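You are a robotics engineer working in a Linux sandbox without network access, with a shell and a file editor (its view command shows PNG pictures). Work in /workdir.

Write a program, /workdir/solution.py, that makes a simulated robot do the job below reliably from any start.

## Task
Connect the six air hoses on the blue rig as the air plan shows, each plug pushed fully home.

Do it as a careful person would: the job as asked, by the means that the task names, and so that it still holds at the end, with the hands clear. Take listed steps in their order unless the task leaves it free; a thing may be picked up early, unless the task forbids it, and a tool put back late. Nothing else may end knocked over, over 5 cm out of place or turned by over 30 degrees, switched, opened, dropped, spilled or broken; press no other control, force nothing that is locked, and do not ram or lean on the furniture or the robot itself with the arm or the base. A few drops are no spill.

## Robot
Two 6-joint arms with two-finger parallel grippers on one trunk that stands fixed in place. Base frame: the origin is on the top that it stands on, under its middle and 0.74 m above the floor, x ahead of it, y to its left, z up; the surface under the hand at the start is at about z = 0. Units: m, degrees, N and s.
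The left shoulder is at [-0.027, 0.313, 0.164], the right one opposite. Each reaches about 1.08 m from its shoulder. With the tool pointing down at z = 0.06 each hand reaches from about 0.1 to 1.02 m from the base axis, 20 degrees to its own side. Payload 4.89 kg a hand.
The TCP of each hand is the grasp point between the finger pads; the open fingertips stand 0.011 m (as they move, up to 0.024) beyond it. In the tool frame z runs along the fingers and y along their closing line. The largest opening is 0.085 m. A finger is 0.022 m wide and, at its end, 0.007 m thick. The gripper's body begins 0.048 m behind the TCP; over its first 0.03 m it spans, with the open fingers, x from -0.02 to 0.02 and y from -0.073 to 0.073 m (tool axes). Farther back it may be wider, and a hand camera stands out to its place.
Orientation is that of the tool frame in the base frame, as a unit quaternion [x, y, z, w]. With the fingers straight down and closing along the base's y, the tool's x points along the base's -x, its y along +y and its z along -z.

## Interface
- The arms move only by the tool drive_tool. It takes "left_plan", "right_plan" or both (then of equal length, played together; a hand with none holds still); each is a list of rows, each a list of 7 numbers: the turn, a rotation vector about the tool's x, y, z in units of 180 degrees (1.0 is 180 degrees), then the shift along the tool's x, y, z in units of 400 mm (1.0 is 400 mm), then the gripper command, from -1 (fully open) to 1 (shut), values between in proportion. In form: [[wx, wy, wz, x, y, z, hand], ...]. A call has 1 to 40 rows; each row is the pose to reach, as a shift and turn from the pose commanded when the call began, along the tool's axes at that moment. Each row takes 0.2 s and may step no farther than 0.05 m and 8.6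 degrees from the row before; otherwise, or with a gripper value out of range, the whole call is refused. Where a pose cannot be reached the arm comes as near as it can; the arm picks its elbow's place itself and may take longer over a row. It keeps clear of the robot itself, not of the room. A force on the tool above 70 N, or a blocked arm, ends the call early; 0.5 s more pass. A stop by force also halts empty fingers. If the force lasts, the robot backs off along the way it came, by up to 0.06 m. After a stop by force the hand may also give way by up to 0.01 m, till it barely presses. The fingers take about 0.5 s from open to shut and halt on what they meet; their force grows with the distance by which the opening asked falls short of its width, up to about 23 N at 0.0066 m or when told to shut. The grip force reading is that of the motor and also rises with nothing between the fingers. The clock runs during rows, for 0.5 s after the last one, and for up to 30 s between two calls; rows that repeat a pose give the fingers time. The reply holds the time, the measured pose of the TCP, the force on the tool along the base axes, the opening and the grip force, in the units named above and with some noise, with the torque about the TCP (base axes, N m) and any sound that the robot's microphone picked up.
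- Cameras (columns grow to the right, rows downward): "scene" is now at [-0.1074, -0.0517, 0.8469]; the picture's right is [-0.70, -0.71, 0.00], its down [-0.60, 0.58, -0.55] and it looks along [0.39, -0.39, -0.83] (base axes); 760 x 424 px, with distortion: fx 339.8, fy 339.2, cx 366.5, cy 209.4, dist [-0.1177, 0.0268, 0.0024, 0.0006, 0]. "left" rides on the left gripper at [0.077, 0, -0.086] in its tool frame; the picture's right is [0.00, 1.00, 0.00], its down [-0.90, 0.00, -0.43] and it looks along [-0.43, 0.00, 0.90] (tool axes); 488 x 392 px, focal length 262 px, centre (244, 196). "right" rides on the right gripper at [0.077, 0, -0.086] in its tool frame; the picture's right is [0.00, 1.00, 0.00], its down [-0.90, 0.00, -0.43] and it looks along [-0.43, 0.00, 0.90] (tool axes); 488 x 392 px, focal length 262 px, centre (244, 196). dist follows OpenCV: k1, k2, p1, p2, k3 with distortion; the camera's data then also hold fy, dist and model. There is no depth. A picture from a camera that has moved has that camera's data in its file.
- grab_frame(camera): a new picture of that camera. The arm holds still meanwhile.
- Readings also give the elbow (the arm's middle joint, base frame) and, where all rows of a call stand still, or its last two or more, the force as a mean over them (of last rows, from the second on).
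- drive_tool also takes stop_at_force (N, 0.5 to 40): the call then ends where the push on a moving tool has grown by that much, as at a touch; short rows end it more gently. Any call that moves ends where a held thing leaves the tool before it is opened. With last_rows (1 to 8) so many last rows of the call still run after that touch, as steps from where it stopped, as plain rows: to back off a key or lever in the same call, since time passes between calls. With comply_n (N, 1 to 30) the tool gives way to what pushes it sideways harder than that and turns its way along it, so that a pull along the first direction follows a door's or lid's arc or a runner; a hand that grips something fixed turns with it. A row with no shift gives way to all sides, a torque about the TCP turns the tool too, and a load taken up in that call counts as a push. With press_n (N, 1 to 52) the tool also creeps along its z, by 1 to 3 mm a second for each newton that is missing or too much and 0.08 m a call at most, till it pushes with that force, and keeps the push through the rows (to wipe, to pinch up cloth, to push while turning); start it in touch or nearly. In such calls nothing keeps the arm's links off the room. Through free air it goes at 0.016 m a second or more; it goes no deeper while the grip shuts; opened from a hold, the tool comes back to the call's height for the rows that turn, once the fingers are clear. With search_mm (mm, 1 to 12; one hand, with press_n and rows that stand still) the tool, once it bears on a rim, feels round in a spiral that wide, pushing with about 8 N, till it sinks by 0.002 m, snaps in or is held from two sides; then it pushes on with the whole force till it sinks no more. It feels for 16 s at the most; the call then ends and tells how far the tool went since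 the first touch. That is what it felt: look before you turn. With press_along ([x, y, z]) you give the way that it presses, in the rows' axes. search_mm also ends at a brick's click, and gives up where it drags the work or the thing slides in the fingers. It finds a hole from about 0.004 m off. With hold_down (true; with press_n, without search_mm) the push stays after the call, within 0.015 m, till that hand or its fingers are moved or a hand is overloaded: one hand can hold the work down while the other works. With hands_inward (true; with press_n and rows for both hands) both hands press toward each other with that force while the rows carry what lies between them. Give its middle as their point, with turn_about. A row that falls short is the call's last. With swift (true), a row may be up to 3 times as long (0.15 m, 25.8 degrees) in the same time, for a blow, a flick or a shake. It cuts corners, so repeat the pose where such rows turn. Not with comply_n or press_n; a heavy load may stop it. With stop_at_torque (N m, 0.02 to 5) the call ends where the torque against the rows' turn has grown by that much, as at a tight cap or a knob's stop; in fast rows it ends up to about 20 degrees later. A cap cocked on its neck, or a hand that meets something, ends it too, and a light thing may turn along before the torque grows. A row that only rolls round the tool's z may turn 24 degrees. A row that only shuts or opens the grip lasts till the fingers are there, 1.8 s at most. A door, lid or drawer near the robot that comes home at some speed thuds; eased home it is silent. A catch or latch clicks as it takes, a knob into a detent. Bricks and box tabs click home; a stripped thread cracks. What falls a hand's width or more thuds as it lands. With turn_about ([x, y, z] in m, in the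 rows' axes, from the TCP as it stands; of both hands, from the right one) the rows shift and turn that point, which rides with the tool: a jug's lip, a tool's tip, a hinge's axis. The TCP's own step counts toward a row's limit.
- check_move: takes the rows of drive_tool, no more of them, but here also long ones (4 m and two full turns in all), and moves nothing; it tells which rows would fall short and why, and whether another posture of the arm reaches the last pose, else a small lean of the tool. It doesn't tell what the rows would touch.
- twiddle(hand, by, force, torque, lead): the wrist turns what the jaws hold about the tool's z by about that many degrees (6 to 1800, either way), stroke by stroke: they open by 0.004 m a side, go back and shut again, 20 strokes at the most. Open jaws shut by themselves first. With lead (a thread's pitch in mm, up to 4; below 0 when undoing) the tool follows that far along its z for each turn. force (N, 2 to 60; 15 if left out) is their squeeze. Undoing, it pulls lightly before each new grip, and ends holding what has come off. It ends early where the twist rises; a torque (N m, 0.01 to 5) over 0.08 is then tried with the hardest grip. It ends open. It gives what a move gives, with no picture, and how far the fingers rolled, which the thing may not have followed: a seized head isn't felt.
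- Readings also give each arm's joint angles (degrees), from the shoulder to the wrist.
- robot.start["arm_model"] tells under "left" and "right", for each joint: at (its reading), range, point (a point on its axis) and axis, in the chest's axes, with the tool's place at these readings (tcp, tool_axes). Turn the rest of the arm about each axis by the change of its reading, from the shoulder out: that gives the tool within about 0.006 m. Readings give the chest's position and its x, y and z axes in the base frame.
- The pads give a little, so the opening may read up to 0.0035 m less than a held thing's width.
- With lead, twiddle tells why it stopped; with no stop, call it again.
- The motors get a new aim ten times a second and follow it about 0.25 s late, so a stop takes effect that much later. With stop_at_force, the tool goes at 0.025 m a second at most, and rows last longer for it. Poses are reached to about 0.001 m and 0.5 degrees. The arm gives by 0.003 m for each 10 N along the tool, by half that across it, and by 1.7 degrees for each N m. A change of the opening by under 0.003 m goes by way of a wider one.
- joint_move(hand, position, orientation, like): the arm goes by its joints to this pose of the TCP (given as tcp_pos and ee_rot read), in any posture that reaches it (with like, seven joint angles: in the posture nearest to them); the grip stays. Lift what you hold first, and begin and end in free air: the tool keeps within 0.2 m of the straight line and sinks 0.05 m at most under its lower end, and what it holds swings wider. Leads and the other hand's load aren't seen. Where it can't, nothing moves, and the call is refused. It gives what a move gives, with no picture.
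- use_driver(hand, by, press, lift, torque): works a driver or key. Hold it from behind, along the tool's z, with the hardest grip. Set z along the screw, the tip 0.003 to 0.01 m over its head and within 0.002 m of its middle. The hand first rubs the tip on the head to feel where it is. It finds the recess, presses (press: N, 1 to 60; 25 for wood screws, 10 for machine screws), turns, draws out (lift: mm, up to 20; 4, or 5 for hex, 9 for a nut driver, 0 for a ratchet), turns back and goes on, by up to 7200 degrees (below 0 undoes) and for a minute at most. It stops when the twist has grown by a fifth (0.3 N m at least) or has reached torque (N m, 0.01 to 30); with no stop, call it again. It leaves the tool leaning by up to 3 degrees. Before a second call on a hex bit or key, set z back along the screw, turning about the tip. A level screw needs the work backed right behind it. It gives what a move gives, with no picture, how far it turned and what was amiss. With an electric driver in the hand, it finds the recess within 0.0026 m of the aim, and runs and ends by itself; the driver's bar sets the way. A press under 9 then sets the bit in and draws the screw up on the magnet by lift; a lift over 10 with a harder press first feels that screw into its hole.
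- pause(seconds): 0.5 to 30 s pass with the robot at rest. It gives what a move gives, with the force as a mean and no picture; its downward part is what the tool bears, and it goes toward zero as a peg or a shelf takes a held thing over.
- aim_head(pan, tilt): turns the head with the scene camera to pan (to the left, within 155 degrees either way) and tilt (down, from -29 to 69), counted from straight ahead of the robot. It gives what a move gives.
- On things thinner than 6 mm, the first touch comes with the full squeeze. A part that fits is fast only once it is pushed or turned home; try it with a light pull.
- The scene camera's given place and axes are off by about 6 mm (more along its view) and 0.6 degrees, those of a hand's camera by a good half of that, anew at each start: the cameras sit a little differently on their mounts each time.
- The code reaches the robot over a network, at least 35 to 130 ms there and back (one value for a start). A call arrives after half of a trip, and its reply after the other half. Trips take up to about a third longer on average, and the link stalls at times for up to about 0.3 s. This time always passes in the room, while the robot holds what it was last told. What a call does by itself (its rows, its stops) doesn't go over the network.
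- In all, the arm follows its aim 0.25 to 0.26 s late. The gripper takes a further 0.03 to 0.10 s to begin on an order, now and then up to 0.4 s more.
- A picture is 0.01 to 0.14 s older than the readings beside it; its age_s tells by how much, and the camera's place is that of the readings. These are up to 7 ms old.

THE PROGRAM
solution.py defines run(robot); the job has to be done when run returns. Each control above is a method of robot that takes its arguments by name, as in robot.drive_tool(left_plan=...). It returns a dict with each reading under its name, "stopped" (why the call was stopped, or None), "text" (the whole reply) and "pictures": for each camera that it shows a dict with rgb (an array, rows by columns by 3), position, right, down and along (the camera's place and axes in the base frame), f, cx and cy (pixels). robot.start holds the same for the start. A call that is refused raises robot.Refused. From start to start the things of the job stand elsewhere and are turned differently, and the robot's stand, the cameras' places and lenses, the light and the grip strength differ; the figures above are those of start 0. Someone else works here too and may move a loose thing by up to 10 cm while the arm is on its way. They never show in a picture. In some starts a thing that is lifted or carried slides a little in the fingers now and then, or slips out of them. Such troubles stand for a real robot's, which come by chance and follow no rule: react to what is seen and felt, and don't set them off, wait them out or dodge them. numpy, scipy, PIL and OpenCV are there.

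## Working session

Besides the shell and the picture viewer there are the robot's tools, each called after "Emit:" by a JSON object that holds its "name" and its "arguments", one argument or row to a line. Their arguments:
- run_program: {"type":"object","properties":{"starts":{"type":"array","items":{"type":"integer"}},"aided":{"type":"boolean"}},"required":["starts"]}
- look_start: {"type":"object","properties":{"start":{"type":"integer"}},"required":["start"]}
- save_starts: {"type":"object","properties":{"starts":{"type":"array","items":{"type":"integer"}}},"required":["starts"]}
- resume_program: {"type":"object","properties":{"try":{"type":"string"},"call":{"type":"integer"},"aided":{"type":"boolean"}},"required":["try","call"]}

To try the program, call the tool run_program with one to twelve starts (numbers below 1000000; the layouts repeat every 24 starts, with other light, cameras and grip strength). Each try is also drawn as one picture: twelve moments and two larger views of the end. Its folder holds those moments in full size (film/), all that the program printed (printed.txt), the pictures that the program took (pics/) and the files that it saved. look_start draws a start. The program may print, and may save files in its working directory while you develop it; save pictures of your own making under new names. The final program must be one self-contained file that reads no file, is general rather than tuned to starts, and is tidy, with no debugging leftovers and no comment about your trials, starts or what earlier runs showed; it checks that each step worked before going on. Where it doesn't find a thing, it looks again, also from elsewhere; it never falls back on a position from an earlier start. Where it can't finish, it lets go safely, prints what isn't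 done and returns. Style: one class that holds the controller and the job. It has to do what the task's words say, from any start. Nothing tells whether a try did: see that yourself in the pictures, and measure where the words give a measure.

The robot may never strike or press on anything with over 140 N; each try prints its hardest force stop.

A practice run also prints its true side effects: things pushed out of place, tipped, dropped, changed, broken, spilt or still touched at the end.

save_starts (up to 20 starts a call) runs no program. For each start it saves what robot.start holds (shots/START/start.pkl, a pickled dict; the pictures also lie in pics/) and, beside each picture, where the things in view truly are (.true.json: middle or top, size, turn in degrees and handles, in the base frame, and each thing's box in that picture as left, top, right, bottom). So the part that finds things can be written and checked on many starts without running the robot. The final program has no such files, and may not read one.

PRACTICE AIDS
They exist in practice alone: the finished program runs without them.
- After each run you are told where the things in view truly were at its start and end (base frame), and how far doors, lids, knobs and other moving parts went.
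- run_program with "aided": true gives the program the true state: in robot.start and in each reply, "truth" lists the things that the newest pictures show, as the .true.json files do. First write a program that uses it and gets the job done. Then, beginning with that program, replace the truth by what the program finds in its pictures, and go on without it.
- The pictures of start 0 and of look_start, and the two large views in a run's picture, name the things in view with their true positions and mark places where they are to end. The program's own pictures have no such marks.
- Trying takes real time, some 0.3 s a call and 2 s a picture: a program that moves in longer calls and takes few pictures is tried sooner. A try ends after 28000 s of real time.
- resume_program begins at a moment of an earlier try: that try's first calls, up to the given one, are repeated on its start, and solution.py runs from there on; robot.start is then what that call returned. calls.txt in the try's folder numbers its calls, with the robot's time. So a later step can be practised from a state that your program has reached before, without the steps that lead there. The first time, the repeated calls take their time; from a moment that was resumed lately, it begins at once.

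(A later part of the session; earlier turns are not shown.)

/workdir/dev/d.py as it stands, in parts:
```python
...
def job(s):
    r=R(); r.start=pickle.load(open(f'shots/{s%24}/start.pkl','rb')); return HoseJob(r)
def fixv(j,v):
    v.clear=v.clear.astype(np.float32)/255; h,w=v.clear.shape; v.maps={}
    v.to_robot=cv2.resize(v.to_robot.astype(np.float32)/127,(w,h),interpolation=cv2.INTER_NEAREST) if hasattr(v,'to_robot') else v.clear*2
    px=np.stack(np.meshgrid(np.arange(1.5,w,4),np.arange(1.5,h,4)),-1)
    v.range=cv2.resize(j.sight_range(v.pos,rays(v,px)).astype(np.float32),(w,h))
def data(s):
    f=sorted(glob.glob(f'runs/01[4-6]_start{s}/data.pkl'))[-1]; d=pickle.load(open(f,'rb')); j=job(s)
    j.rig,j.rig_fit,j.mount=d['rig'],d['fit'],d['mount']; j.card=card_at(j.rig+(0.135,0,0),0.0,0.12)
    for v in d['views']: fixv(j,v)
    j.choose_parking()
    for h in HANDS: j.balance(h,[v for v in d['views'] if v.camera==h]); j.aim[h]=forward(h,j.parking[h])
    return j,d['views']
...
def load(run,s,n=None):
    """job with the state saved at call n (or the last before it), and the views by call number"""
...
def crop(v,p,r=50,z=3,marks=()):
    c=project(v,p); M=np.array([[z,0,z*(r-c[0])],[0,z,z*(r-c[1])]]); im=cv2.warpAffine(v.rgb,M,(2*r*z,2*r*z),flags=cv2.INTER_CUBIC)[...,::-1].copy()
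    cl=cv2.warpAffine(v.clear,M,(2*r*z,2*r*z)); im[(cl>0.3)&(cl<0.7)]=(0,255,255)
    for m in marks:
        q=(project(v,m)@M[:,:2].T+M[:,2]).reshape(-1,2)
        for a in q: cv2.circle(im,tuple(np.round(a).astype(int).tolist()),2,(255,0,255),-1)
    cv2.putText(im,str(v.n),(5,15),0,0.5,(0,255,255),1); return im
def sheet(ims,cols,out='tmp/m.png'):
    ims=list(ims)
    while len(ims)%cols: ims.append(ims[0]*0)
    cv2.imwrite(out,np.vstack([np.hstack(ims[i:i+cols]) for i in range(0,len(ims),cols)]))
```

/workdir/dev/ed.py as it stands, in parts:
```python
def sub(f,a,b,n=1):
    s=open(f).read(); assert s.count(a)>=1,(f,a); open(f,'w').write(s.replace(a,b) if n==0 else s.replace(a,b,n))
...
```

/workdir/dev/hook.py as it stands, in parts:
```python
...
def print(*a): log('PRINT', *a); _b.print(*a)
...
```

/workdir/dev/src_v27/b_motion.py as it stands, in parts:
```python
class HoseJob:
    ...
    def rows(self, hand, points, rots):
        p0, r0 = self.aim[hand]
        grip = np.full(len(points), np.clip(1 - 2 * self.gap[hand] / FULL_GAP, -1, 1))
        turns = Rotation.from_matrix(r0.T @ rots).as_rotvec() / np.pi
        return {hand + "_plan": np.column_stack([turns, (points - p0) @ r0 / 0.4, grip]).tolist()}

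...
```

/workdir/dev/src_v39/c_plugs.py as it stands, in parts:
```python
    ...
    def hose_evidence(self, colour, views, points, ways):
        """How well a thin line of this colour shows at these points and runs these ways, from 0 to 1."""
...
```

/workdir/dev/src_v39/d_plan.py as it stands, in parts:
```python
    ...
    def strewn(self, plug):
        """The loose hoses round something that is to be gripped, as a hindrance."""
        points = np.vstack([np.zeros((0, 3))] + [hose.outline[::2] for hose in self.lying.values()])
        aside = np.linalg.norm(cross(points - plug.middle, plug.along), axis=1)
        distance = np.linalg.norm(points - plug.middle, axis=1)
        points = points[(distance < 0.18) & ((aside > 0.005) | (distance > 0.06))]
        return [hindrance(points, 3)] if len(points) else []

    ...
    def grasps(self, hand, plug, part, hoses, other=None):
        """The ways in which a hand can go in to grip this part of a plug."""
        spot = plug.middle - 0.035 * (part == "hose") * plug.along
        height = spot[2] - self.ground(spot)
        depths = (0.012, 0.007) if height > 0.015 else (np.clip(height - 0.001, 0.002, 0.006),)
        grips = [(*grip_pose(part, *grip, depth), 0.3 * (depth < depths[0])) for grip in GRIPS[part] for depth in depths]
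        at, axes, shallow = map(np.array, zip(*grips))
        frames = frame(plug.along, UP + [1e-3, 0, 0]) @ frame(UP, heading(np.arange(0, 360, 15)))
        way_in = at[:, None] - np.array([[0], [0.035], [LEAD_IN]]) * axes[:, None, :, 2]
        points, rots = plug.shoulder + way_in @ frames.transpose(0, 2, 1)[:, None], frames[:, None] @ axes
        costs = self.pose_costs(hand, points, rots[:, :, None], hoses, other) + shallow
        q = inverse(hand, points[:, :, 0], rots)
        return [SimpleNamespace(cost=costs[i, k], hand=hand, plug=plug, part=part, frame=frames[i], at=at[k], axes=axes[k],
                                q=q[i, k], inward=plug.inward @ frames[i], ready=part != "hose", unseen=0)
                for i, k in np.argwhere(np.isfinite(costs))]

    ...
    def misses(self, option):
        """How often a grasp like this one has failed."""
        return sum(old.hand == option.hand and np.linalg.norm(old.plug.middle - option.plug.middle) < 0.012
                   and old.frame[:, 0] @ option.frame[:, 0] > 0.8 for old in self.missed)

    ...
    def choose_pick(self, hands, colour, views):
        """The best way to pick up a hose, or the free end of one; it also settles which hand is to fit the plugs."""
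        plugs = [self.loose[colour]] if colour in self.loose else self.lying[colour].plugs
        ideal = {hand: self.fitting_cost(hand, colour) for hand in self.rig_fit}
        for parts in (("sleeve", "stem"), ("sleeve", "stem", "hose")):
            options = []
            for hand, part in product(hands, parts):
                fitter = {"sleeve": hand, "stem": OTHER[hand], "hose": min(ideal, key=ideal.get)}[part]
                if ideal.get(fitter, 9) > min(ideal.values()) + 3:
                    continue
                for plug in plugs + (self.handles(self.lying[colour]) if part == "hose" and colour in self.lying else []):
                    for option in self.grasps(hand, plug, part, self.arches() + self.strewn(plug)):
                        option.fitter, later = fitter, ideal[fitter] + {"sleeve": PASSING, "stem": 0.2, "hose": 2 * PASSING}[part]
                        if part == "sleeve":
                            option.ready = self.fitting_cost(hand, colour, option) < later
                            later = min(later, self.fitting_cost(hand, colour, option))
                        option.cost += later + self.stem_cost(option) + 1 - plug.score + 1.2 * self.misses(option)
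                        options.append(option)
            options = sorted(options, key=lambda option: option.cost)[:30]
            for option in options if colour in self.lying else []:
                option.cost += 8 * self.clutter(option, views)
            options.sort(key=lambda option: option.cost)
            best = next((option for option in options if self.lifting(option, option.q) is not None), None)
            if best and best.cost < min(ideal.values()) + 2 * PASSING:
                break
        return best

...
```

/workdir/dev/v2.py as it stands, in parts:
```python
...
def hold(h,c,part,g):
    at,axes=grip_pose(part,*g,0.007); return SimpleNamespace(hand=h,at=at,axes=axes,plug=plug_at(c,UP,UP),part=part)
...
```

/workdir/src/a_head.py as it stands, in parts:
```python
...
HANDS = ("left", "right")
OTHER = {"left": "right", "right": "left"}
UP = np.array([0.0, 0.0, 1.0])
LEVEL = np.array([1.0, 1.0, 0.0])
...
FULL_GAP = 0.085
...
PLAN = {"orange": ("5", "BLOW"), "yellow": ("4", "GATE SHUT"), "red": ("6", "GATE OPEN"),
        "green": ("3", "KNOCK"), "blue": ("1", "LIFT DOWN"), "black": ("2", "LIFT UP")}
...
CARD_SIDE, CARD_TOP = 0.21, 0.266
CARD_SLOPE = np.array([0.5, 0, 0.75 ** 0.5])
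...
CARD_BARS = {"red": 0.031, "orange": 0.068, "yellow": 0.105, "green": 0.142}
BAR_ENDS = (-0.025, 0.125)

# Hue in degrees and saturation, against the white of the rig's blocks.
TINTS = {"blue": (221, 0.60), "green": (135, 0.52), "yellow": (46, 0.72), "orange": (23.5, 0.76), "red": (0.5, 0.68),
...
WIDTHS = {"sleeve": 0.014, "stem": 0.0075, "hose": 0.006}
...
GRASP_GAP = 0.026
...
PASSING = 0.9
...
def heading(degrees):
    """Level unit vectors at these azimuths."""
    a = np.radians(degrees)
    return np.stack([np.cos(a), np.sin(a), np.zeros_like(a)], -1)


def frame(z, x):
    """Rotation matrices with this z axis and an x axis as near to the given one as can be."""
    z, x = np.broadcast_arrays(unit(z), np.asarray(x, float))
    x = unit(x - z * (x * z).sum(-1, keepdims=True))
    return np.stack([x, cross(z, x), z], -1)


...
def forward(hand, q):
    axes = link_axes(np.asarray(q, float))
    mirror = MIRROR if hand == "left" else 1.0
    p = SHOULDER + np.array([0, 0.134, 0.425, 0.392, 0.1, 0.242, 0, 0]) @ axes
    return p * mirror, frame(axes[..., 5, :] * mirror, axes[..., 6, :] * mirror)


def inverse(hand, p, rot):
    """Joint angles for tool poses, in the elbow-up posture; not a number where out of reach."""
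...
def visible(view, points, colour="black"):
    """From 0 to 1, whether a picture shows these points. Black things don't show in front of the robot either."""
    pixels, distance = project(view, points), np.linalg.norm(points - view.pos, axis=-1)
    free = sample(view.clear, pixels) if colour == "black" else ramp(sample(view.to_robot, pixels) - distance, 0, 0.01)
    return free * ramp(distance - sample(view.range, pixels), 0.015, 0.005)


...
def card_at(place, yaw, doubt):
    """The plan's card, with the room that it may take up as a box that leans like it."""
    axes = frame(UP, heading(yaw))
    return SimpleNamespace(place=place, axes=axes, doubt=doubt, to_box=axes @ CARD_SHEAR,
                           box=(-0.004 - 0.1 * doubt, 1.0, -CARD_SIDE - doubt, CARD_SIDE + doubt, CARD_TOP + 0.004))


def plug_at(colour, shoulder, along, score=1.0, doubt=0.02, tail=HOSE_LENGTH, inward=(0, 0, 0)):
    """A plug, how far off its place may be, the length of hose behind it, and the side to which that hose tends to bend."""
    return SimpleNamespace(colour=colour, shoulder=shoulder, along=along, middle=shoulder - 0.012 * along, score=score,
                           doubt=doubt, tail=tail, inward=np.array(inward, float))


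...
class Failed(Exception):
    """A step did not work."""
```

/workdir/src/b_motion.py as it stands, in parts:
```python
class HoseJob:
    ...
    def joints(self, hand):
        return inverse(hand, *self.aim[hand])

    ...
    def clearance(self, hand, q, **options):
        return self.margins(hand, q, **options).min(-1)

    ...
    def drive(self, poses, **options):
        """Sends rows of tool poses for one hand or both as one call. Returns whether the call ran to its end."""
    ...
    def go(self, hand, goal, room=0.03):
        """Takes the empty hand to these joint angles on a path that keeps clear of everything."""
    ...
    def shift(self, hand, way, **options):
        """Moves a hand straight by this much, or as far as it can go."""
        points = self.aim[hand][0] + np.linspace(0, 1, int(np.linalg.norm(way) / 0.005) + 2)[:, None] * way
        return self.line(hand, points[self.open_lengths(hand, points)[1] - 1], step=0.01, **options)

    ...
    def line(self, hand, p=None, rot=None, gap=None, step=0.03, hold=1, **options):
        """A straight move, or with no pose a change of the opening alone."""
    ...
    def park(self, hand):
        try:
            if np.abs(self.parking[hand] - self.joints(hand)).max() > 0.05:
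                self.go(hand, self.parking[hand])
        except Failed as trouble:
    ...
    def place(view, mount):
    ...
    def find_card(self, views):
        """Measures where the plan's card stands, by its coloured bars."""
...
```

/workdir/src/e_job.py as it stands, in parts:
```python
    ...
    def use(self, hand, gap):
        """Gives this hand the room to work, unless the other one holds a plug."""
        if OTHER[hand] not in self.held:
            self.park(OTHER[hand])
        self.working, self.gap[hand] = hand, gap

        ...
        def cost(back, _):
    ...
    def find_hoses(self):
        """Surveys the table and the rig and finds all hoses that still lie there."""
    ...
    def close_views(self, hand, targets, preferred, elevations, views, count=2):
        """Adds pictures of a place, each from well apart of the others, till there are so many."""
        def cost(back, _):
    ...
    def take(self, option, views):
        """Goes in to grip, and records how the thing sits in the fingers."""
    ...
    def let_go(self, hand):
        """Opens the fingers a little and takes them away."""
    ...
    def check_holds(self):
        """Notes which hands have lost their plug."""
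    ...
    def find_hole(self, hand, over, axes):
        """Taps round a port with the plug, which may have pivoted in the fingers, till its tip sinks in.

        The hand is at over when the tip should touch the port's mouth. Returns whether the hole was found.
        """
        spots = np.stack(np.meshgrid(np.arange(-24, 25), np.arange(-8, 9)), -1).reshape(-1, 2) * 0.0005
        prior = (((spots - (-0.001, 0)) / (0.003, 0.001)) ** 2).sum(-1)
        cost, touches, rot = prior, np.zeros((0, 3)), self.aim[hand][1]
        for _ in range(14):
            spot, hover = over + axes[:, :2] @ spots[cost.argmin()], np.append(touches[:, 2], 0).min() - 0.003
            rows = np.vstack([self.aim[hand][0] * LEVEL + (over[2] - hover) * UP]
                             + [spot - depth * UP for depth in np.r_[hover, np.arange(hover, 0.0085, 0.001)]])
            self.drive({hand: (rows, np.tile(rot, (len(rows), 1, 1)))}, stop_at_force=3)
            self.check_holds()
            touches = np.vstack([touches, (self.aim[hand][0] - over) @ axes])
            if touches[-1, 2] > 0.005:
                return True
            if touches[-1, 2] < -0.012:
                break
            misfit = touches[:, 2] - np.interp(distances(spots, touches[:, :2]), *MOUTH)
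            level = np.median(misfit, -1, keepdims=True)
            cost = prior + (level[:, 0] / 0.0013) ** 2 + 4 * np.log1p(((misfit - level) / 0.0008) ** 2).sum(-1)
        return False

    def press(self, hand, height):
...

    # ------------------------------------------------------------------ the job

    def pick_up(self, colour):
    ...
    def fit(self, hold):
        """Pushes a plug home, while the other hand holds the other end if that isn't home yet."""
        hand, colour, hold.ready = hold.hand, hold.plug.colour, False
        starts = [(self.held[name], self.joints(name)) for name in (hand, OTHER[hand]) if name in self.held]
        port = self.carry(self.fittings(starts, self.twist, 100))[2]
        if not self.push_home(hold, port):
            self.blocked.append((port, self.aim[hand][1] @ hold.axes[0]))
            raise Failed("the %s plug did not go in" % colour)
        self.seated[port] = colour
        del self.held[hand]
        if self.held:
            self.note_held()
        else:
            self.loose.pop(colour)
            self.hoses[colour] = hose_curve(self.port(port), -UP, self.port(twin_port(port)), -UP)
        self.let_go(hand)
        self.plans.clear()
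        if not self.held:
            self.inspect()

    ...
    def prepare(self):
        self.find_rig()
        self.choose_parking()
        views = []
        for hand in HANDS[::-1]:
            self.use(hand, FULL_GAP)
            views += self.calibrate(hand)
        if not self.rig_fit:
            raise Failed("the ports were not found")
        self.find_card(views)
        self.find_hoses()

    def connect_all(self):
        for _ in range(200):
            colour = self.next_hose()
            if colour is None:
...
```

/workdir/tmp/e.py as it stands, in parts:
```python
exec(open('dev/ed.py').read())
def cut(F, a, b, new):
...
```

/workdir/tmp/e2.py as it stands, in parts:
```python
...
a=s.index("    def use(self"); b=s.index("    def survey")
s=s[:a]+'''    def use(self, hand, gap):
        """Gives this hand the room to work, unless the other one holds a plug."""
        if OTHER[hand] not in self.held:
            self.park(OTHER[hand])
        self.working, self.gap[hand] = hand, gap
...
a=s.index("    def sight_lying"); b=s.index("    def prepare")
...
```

```bash
cd /workdir && cat > tmp/h1.py <<'E'
exec(open('dev/d.py').read())
ims=[]
for s,c,side in ((0,'blue',-1),(3,'black',1),(8,'blue',-1),(12,'red',1)):
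    j,V=load(40,s) if glob.glob(f'runs/040_start{s}/state*') else (None,None)
    if j is None:
        d=pickle.load(open(f'runs/040_start{s}/data.pkl','rb')); j=job(s); j.rig,j.rig_fit,j.mount,j.white=d['rig'],d['fit'],d['mount'],d['white']; j.card=card_at(j.rig+(0.135,0,0),0.0,0.12)
        vs=d['views']
        for v in vs: j.place(v,j.mount[v.camera]); fixv(j,v)
        j.find_card(vs[:10]); V={v.n:v for v in vs}
    corner=j.card.place+side*CARD_SIDE*j.card.axes[:,1]
    print(s,j.rig,j.card.place,corner,len(V))
    for v in V.values():
        for t in v.truth or []:
            if t['name']==c+' air hose': P=np.array(t['corners']); break
        else: continue
        print(((P-corner)@j.card.axes).round(3).tolist(),[((np.array(t['centre'])-corner)@j.card.axes).round(3).tolist() for t in v.truth if t['name']==c+' hose plug']); break
    best=sorted([v for v in V.values() if v.camera!='scene' and visible(v,corner+UP*0.01-0.02*j.card.axes[:,0])>0.5],key=lambda v:np.linalg.norm(v.pos-corner))[:4]
    row=[crop(v,corner,r=90,z=2,marks=[corner]) for v in best]
    ims+=row+[row[0]*0]*(4-len(row))
sheet(ims,4)
E
python3 tmp/h1.py
```

```text
0 [ 0.3545 -0.5609  0.    ] [ 0.4995 -0.6529 -0.    ] [ 0.4776 -0.8618  0.    ] 22
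[[-0.145, 0.011, 0.007], [-0.136, -0.031, 0.007], [0.002, -0.002, 0.015], [-0.004, 0.031, 0.01]] [[-0.174, 0.007, 0.008], [-0.165, -0.035, 0.007]]
3 [ 0.3539 -0.3597  0.    ] [ 0.4939 -0.3417  0.    ] [ 0.491  -0.1317  0.    ] 19
[[-0.089, 0.01, 0.007], [-0.088, -0.036, 0.007], [0.049, -0.031, 0.015], [0.056, 0.003, 0.012]] [[-0.118, 0.01, 0.007], [-0.117, -0.036, 0.007]]
8 [ 0.3044 -0.0103  0.    ] [ 0.4574 -0.0663  0.    ] [ 0.4662 -0.2761  0.    ] 42
[[-0.118, 0.009, 0.007], [-0.117, -0.039, 0.007], [0.022, -0.019, 0.016], [0.022, 0.015, 0.012]] [[-0.147, 0.006, 0.007], [-0.146, -0.042, 0.007]]
12 [ 0.2047 -0.0093  0.    ] [0.3477 0.0587 0.    ] [0.3477 0.2687 0.    ] 22
[[-0.14, 0.01, 0.009], [-0.137, -0.031, 0.007], [0.011, -0.009, 0.006], [0.008, 0.013, 0.015]] [[-0.168, 0.007, 0.007], [-0.166, -0.033, 0.007]]
```

View /workdir/tmp/m.png

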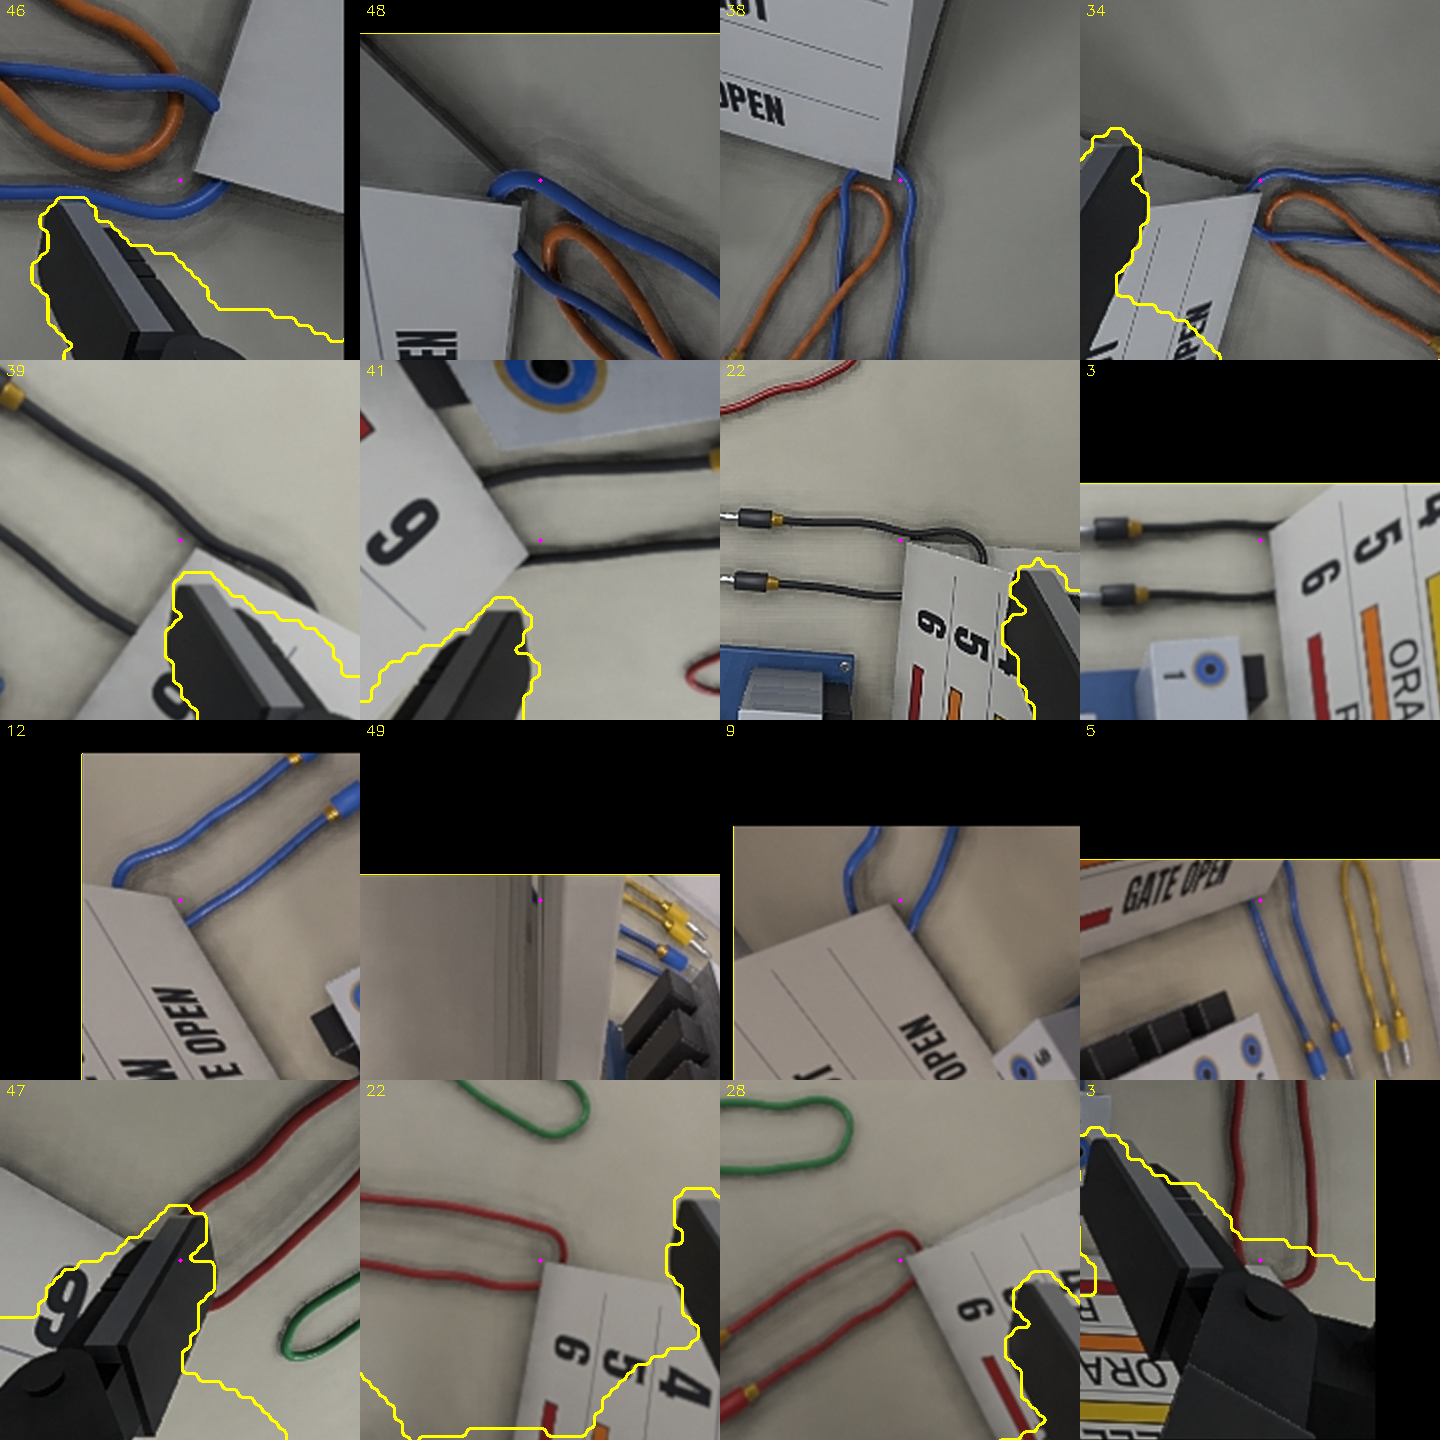

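```bash
cd /workdir && ls runs | tr '\n' ' ' | cut -c 1200-; for s in 8 3 12; do echo == $s; grep -E "^X|card" runs/038_start$s/log.txt | cut -c1-200 | awk 'NR%2==1' | head -14; done; cat dev/x3.py 2>/dev/null | head -40
```

```text
== 8
X start pic 50 tcp [ 0.001 -0.316  0.025] F [0.18, -0.08, -0.43] [[[0.044, -0.262, 0.007], [0.047, -0.309, 0.007], [0.186, -0.284, 0.016], [0.184, -0.25, 0.012]]] []
X out0 None pic 54 tcp [-0.015 -0.316  0.034] F [0.52, 0.03, -0.46] [[[0.043, -0.261, 0.007], [0.032, -0.309, 0.016], [0.182, -0.272, 0.023], [0.177, -0.247, 0.01]]] []
X out2 None pic 58 tcp [-0.044 -0.316  0.034] F [0.5, 0.4, -0.13] [[[0.019, -0.252, 0.007], [0.002, -0.309, 0.015], [0.154, -0.273, 0.021], [0.153, -0.246, 0.01]]] []
== 3
X start pic 50 tcp [-0.01   0.237  0.029] F [-0.04, -0.06, -0.01] [[[0.048, 0.237, 0.007], [0.049, 0.191, 0.007], [0.186, 0.198, 0.015], [0.193, 0.232, 0.012]]] []
X out0 None pic 54 tcp [-0.024  0.237  0.036] F [0.03, -0.11, -0.25] [[[0.034, 0.237, 0.014], [0.049, 0.19, 0.007], [0.179, 0.199, 0.016], [0.18, 0.238, 0.017]]] []
X out2 None pic 58 tcp [-0.054  0.237  0.036] F [1.06, 0.11, -0.23] [[[0.004, 0.237, 0.014], [0.048, 0.188, 0.007], [0.165, 0.198, 0.015], [0.158, 0.24, 0.024]]] []
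X out4 None pic 62 tcp [-0.083  0.237  0.036] F [1.19, -0.13, 0.01] [[[-0.025, 0.237, 0.014], [0.032, 0.182, 0.007], [0.136, 0.187, 0.011], [0.129, 0.239, 0.023]]] []
X out6 None pic 66 tcp [-0.113  0.237  0.035] F [1.61, -0.24, -0.14] [[[-0.055, 0.236, 0.014], [0.014, 0.163, 0.007], [0.113, 0.179, 0.007], [0.108, 0.232, 0.014]]] []
X out8 None pic 70 tcp [-0.142  0.237  0.036] F [7.97, -0.33, -0.18] [[[-0.081, 0.237, 0.014], [-0.081, 0.237, 0.014], [0.101, 0.183, 0.006], [0.089, 0.232, 0.009]]] []
== 12
X start pic 55 tcp [0.026 0.3   0.033] F [0.4, -0.8, 1.2] [[[0.004, 0.291, 0.008], [0.007, 0.247, 0.007], [0.155, 0.268, 0.008], [0.152, 0.29, 0.017]]] []
X out0 None pic 59 tcp [0.012 0.3   0.042] F [0.69, -0.12, -0.26] [[[-0.01, 0.292, 0.015], [-0.002, 0.245, 0.007], [0.14, 0.259, 0.005], [0.139, 0.287, 0.017]]] []
X out2 None pic 63 tcp [-0.019  0.3    0.042] F [0.87, -0.07, -0.13] [[[-0.041, 0.293, 0.016], [-0.032, 0.235, 0.007], [0.11, 0.247, 0.006], [0.108, 0.276, 0.017]]] []
X out4 None pic 67 tcp [-0.048  0.3    0.041] F [0.95, -0.03, -0.1] [[[-0.07, 0.293, 0.015], [-0.057, 0.221, 0.007], [0.083, 0.245, 0.007], [0.079, 0.275, 0.013]]] []
X out6 None pic 71 tcp [-0.068  0.301  0.042] F [0.5, 0.9, 0.0] [[[-0.09, 0.293, 0.016], [-0.081, 0.222, 0.007], [0.06, 0.25, 0.005], [0.059, 0.28, 0.011]]] []

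class Done(BaseException): pass
def hooked(s):
    for v in VIEWS:
        for t in v.truth or []:
            if t['name'].endswith('air hose'):
                P = np.array(t['corners'])[2:] - s.rig
                if ((P[:, 0] > 0.12) & (np.abs(P[:, 1]) < 0.34) & (P[:, 2] > 0.011)).any(): return t['name'].split()[0], P.mean(0) + s.rig
_next = HoseJob.next_hose
def next_hose(s):
    if len(s.seated) >= 4 and not s.held: raise Done
    if not hasattr(s, 'hk'): s.hk = hooked(s)
    return s.hk[0] if not s.connected(s.hk[0]) else _next(s)
HoseJob.next_hose = next_hose
_choose = HoseJob.choose_pick
def choose_pick(s, hands, colour, views):
    if colour in s.lying and not hasattr(s, 'dragged'):
        h = s.lying[colour]; h.plugs = sorted(h.plugs, key=lambda p: -abs(p.shoulder[1] - s.rig[1]))[:1]
    return _choose(s, hands, colour, views)
HoseJob.choose_pick = choose_pick
_lift = HoseJob.lift
def lift(s, hold):
    if not hasattr(s, 'dragged'):
        s.dragged = True; hand = hold.hand; c = s.hk[1]; side = np.sign(c[1] - s.rig[1]); o = OTHER[hand]
        try: v = s.look_at(o, np.array([c, c + (0, -side * 0.1, 0)]), (0.45, 0.55, 0.65), (45, 60, 75), lambda back, _: -2 * back[:, 1] * side + back[:, 0], 0.1) if side > 0 and hand == 'right' else None
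        except Failed: v = None
        cam = o if v is not None else hand
        def tr(tag):
            st = s.state; v = s.look(cam); s.state = st
            log('X', tag, 'pic', v.n, 'tcp', (s.aim[hand][0] - s.rig).round(3), 'F', st.get(hand + '_mean force', st[hand + '_contact_force']), [(np.array(t['corners']) - s.rig).round(3).tolist() for t in v.truth or [] if t['name'] == hold.plug.colour + ' air hose'],
                [(np.array(t['centre']) - s.rig).round(3).tolist() + [t['yaw'], t['tilt']] for t in v.truth or [] if 'plan' in t['name']])
        tr('start')
        s.shift(hand, 0.008 * UP, stop_at_force=8, hold=3); tr('up')
        for k in range(16):
            p = s.aim[hand][0]; goal = p + (-0.015, 0, 0)
            if s.clearance(hand, inverse(hand, goal, s.aim[hand][1])) < -0.02: log('X no room', s.margins(hand, inverse(hand, goal, s.aim[hand][1]))[:11].round(3)); break
            s.line(hand, goal, step=0.003, stop_at_force=15, hold=3); tr('out%d %s' % (k, s.state['stopped'] and s.state['stopped'][-30:]))
            if np.linalg.norm(s.state[hand + '_contact_force']) > 28 or s.state[hand + '_finger_gap'] < 0.002: break
        s.look('scene')
        raise Done
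```

```bash
cd /workdir && cat > tmp/e1.py <<'E'
exec(open('dev/ed.py').read())
sub(E_,'''        if OTHER[hand] not in self.held:
            self.park(OTHER[hand])''','''        if self.gap[OTHER[hand]] > 0:
            self.park(OTHER[hand])''') if False else None
E
cat dev/ed.py
```

```text
def sub(f,a,b,n=1):
    s=open(f).read(); assert s.count(a)>=1,(f,a); open(f,'w').write(s.replace(a,b) if n==0 else s.replace(a,b,n))
A='/workdir/src/a_head.py'; B='/workdir/src/b_motion.py'; C='/workdir/src/c_plugs.py'; D='/workdir/src/d_plan.py'; E='/workdir/src/e_job.py'
```

```bash
cd /workdir && cp -r src dev/src_v40 && cat > tmp/e1.py <<'E'
exec(open('dev/ed.py').read())
sub(E,'''        """Gives this hand the room to work, unless the other one holds a plug."""
        if OTHER[hand] not in self.held:''','''        """Gives this hand the room to work, unless the other one holds something."""
        if self.gap[OTHER[hand]] > 0:''')
sub(E,'''    # ------------------------------------------------------------------ the job
''','''    # ------------------------------------------------------------------ a hose that is caught in the card

    def by_corner(self, side, x, inset, z):
        """A grid by a front corner of the card: so far behind its front edge, inside its side edge, and high."""
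        grid = np.stack(np.meshgrid(x, side * (CARD_SIDE - np.array(inset)), z), -1).reshape(-1, 3)
        return self.card.place + grid @ self.card.axes.T

    def wedged(self, colour, side, views):
        """How surely a hose runs into the card's fold near a corner and out at its side; and a place and way to grip it."""
        def best(x, inset, azimuths, length):
            ways = heading(azimuths) * (1, side, 1) @ self.card.axes.T
            points = self.by_corner(side, x, inset, (0.003, 0.009))[:, None, None] + np.linspace(0, length, 5)[:, None] * ways[:, None]
            scores = self.hose_evidence(colour, views, points, ways[:, None]).mean(-1)
            i, k = np.unravel_index(scores.argmax(), scores.shape)
            return scores[i, k], points[i, k, -1] * LEVEL + WIDTHS["hose"] / 2 * UP, ways[k]

        inner, point, way = best(-0.008, np.arange(0.008, 0.07, 0.002), np.arange(110, 230, 8), 0.024)
        outer = best(np.arange(0.004, 0.021, 0.004), np.arange(-0.03, 0.001, 0.002), np.arange(90, 240, 10), 0.016)[0]
        return min(inner, outer), point, way

    def hold_card(self, side):
        """Pinches the card by one of its side edges."""
        hand, up, out = HANDS[side < 0], self.card.axes @ CARD_SLOPE, side * self.card.axes[:, 1]
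        rise, tilt, face = np.reshape(np.meshgrid((0.07, 0.1, 0.13, 0.17), np.radians(np.arange(0, 61, 15)), (1, -1)), (3, -1, 1))
        rots = frame(-out * np.cos(tilt) - up * np.sin(tilt), face * up)
        points = self.card.place + (CARD_SIDE - 0.008) * out + rise * up
        q = inverse(hand, points[:, None] - np.array([[0], [0.03], [0.06]]) * rots[:, None, :, 2], rots[:, None])
        margins = self.margins(hand, q, CARD_GAP, other=self.parking[OTHER[hand]])
        margins[:, :2, 6] = 1
        room = margins.min((1, 2))
        k = np.argmax(np.minimum(room, 0.01) - 0.05 * rise[:, 0])
        if room[k] < -0.008:
            raise Failed("no way to hold the card")
        self.use(hand, CARD_GAP)
        self.go(hand, q[k, -1], 0.02)
        if self.line(hand, points[k], rots[k], step=0.005, stop_at_force=3):
            self.line(hand, gap=0.0, hold=2)
        if not 0.001 < self.state[hand + "_finger_gap"] < 0.006:
            self.leave_card(hand)
            raise Failed("the card was missed")
        return hand

    def leave_card(self, hand):
        self.line(hand, gap=CARD_GAP, hold=2)
        self.line(hand, self.aim[hand][0] - 0.06 * self.aim[hand][1][:, 2], step=0.01, stop_at_force=5)

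    def pull_free(self, hand, colour, side, views):
        """Draws a hose along the card's fold till it comes out at the corner."""
        _, point, way = self.wedged(colour, side, views)
        goal, other = self.by_corner(side, -0.025, -0.075, 0.012)[0], self.joints(OTHER[hand])
        handles = [plug_at(colour, point + 0.047 * along, along, tail=0.1) for along in (way, -way)]
        options = [option for handle in handles for option in self.grasps(hand, handle, "hose", self.strewn(handle), other)]
        for option in options:
            p, rot = forward(hand, option.q)
            room = self.clearance(hand, inverse(hand, p + np.linspace(0, goal - point, 6), rot[None]), gap=GRASP_GAP)
            option.cost += self.misses(option) + (room < 0).sum() + 2 * rot[2, 2]
        if not options:
            raise Failed("no way to take the %s hose at the card" % colour)
        self.take(min(options, key=lambda option: option.cost), views)
        del self.held[hand]
        if self.shift(hand, goal - point, stop_at_force=14):
            self.shift(hand, self.by_corner(side, -0.055, -0.095, 0.012)[0] - goal, stop_at_force=8)
        self.let_go(hand)

    def clear_corner(self, side):
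        """Frees a hose that is wedged in a corner of the card, while the other hand holds the card in its place.

        Returns whether there was one.
        """
        hand, holder, targets = HANDS[side > 0 and 0 or side < 0], None, self.by_corner(side, (-0.04, 0.02), (-0.02, 0.04), 0)
        if max(self.wedged(colour, side, self.overview)[0] for colour in PLAN) < 0.1:
            return False
        for _ in range(5):
            try:
                self.use(hand, FULL_GAP)
                views = self.close_views(hand, targets, lambda back: -2 * back[:, 2], (45, 60, 75, 88), [])
                score, colour = max((self.wedged(colour, side, views)[0], colour) for colour in PLAN)
                if score < 0.3:
                    break
                holder = holder or self.hold_card(-side)
                self.pull_free(hand, colour, side, views)
            except Failed as trouble:
                print("%s; trying again" % trouble)
        if holder:
            self.leave_card(holder)
        return bool(holder)

    # ------------------------------------------------------------------ the job
''')
sub(E,'HANDS[side > 0 and 0 or side < 0]','HANDS[side < 0]')
sub(A,'''BAR_ENDS = (-0.025, 0.125)
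''','''BAR_ENDS = (-0.025, 0.125)
CARD_GAP = 0.03
''')
sub(E,'''        self.find_card(views)
        self.find_hoses()
''','''        self.find_card(views)
        self.find_hoses()
        self.find_card(views + self.overview)
        if any([self.clear_corner(side) for side in (1, -1)]):
            self.find_hoses()
''')
# pecking
sub(E,'''        cost, touches, rot = prior, np.zeros((0, 3)), self.aim[hand][1]
        for _ in range(14):''','''        cost, touches, rot, flat = prior, np.zeros((0, 3)), self.aim[hand][1], 0.0
        for count in range(12):''')
sub(E,'''            self.drive({hand: (rows, np.tile(rot, (len(rows), 1, 1)))}, stop_at_force=3)
            self.check_holds()
            touches = np.vstack([touches, (self.aim[hand][0] - over) @ axes])
            if touches[-1, 2] > 0.005:
                return True
''','''            self.drive({hand: (rows, np.tile(rot, (len(rows), 1, 1)))}, stop_at_force=3 + 0.25 * count)
            touches = np.vstack([touches, (self.aim[hand][0] - over) @ axes])
            if flat + 0.0012 < touches[-1, 2] < 0.005:
                self.line(hand, self.aim[hand][0] * LEVEL + rows[-1, 2] * UP, rot, step=0.001, stop_at_force=6)
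            self.check_holds()
            if over[2] - self.aim[hand][0][2] > 0.005:
                return True
''')
sub(E,'''(level[:, 0] / 0.0013) ** 2 + 4 * np.log1p(((misfit - level) / 0.0008) ** 2).sum(-1)
''','''(level[:, 0] / 0.0013) ** 2 + 4 * np.log1p(((misfit - level) / 0.0008) ** 2).sum(-1)
            flat = level[cost.argmin(), 0]
''')
# a second try with the same grip
sub(E,'''        hand, colour, hold.ready = hold.hand, hold.plug.colour, False
''','''        hand, colour = hold.hand, hold.plug.colour
        hold.ready, hold.tried = not hold.tried, True
''')
sub(D,'ready=part != "hose", unseen=0)','ready=part != "hose", tried=False, unseen=0)')
sub(D,'{"sleeve": PASSING, "stem": 0.2, "hose": 2 * PASSING}','{"sleeve": 1.7 * PASSING, "stem": 0.2, "hose": 2.2 * PASSING}')
E
python3 tmp/e1.py && cat > tmp/h2.py <<'E'
exec(open('dev/d.py').read())
import re
for f in sorted(glob.glob('runs/03[5-9]_start*/data.pkl')+glob.glob('runs/040_start*/data.pkl')+glob.glob('runs/01[4-6]_start*/data.pkl')):
    s=int(re.search(r'start(\d+)',f).group(1)); d=pickle.load(open(f,'rb')); j=job(s)
    if len(d['views'])<14: continue
    j.rig,j.rig_fit,j.mount=d['rig'],d['fit'],d['mount']; j.white=d.get('white',j.white); j.card=card_at(j.rig+(0.135,0,0),0.0,0.12)
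    vs=[v for v in d['views'] if v.camera!='scene'][:18]
    for v in vs: j.place(v,j.mount[v.camera]); fixv(j,v)
    j.find_card(vs[:8]); a=j.card; j.find_card(vs); t=time.process_time()
    out=[sorted([(round(float(j.wedged(c,side,vs[8:])[0]),2),c) for c in PLAN])[::-1][:2] for side in (1,-1)]
    print(f[5:18],(j.card.place-a.place).round(3)[:2],'%.1f'%np.degrees(np.arcsin(j.card.axes[1,0])-np.arcsin(a.axes[1,0])),out,'%.1f s'%(time.process_time()-t),flush=True)
E
python3 tmp/h2.py
```

```text
035_start12/d [-0.001  0.002] -0.8 [[(0.86, 'red'), (0.19, 'orange')], [(0.15, 'black'), (0.0, 'yellow')]] 1.9 s
035_start13/d [0. 0.] 0.0 [[(0.01, 'black'), (0.0, 'yellow')], [(0.3, 'blue'), (0.18, 'black')]] 2.1 s
035_start14/d [ 0.    -0.002] 0.0 [[(0.37, 'red'), (0.07, 'orange')], [(0.06, 'black'), (0.0, 'yellow')]] 1.9 s
035_start17/d [0. 0.] 0.0 [[(0.0, 'yellow'), (0.0, 'red')], [(0.0, 'yellow'), (0.0, 'red')]] 2.3 s
035_start2/da [0.001 0.   ] 0.4 [[(0.11, 'red'), (0.06, 'orange')], [(0.81, 'orange'), (0.06, 'yellow')]] 2.2 s
035_start21/d [0. 0.] -0.4 [[(0.01, 'black'), (0.0, 'yellow')], [(0.15, 'black'), (0.0, 'yellow')]] 1.7 s
035_start3/da [0. 0.] 0.0 [[(0.77, 'black'), (0.0, 'yellow')], [(0.01, 'black'), (0.0, 'yellow')]] 1.5 s
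035_start4/da [0. 0.] 0.0 [[(0.0, 'yellow'), (0.0, 'red')], [(0.45, 'orange'), (0.03, 'yellow')]] 2.2 s
035_start6/da [0. 0.] 1.2 [[(0.0, 'yellow'), (0.0, 'red')], [(0.19, 'black'), (0.0, 'yellow')]] 1.6 s
035_start7/da [0. 0.] 0.0 [[(0.0, 'yellow'), (0.0, 'red')], [(0.0, 'yellow'), (0.0, 'red')]] 2.1 s
035_start8/da [0. 0.] 0.0 [[(0.01, 'black'), (0.0, 'yellow')], [(0.82, 'blue'), (0.27, 'black')]] 1.8 s
035_start9/da [0. 0.] 0.0 [[(0.45, 'black'), (0.0, 'yellow')], [(0.0, 'yellow'), (0.0, 'red')]] 2.1 s
036_start17/d [0. 0.] 0.0 [[(0.06, 'black'), (0.0, 'yellow')], [(0.0, 'yellow'), (0.0, 'red')]] 2.0 s
036_start6/da [0. 0.] 1.2 [[(0.0, 'yellow'), (0.0, 'red')], [(0.14, 'black'), (0.0, 'yellow')]] 1.4 s
037_start0/da [0.    0.002] 0.4 [[(0.0, 'yellow'), (0.0, 'red')], [(0.62, 'blue'), (0.35, 'black')]] 1.8 s
037_start12/d [0. 0.] 0.0 [[(0.96, 'red'), (0.19, 'orange')], [(0.07, 'black'), (0.0, 'yellow')]] 1.7 s
037_start3/da [0. 0.] -0.4 [[(0.86, 'black'), (0.0, 'yellow')], [(0.15, 'black'), (0.0, 'yellow')]] 1.7 s
037_start8/da [0. 0.] -0.4 [[(0.0, 'yellow'), (0.0, 'red')], [(0.83, 'blue'), (0.23, 'black')]] 1.9 s
038_start0/da [-0.002  0.004] 0.0 [[(0.0, 'yellow'), (0.0, 'red')], [(0.68, 'blue'), (0.39, 'black')]] 1.8 s
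038_start12/d [0. 0.] 0.0 [[(0.96, 'red'), (0.21, 'orange')], [(0.08, 'black'), (0.0, 'yellow')]] 2.0 s
038_start3/da [0.    0.002] -0.4 [[(0.73, 'black'), (0.0, 'yellow')], [(0.01, 'black'), (0.0, 'yellow')]] 2.1 s
038_start8/da [0. 0.] 0.0 [[(0.0, 'yellow'), (0.0, 'red')], [(0.69, 'blue'), (0.34, 'black')]] 1.9 s
039_start1/da [0.001 0.   ] 0.4 [[(0.0, 'yellow'), (0.0, 'red')], [(0.0, 'yellow'), (0.0, 'red')]] 1.6 s
039_start2/da [0. 0.] 0.0 [[(0.06, 'red'), (0.04, 'orange')], [(0.78, 'orange'), (0.12, 'black')]] 1.7 s
039_start4/da [0. 0.] 0.4 [[(0.0, 'yellow'), (0.0, 'red')], [(0.37, 'orange'), (0.03, 'yellow')]] 2.1 s
039_start9/da [ 0.001 -0.002] 0.8 [[(0.49, 'black'), (0.0, 'yellow')], [(0.0, 'yellow'), (0.0, 'red')]] 1.9 s
040_start0/da [-0.001  0.002] -0.4 [[(0.0, 'yellow'), (0.0, 'red')], [(0.91, 'blue'), (0.45, 'black')]] 1.7 s
040_start12/d [0. 0.] 0.0 [[(0.88, 'red'), (0.18, 'orange')], [(0.09, 'black'), (0.0, 'yellow')]] 2.0 s
040_start3/da [ 0.    -0.002] 0.4 [[(0.87, 'black'), (0.0, 'yellow')], [(0.14, 'black'), (0.0, 'yellow')]] 2.0 s
040_start8/da [0. 0.] 0.0 [[(0.01, 'black'), (0.0, 'yellow')], [(0.8, 'blue'), (0.29, 'black')]] 1.5 s
```

```bash
cd /workdir && cat > tmp/h3.py <<'E'
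exec(open('dev/d.py').read())
ims=[]
for run,s,side,c in ((39,2,-1,'orange'),(39,4,-1,'orange'),(39,9,1,'black'),(35,14,1,'red'),(35,13,-1,'blue')):
    d=pickle.load(open(f'runs/0{run}_start{s}/data.pkl','rb')); j=job(s)
    j.rig,j.rig_fit,j.mount=d['rig'],d['fit'],d['mount']; j.white=d.get('white',j.white); j.card=card_at(j.rig+(0.135,0,0),0.0,0.12)
    vs=[v for v in d['views'] if v.camera!='scene'][:18]
    for v in vs: j.place(v,j.mount[v.camera]); fixv(j,v)
    j.find_card(vs); corner=j.by_corner(side,0,0,0)[0]
    best=sorted([v for v in vs if visible(v,corner+UP*0.01-0.02*j.card.axes[:,0])>0.5],key=lambda v:np.linalg.norm(v.pos-corner))[:4]
    row=[crop(v,corner,r=50,z=3,marks=[corner,j.wedged(c,side,vs[8:])[1]]) for v in best]
    ims+=row+[row[0]*0]*(4-len(row))
sheet(ims,4)
E
python3 tmp/h3.py
```

```text
(no output)
```

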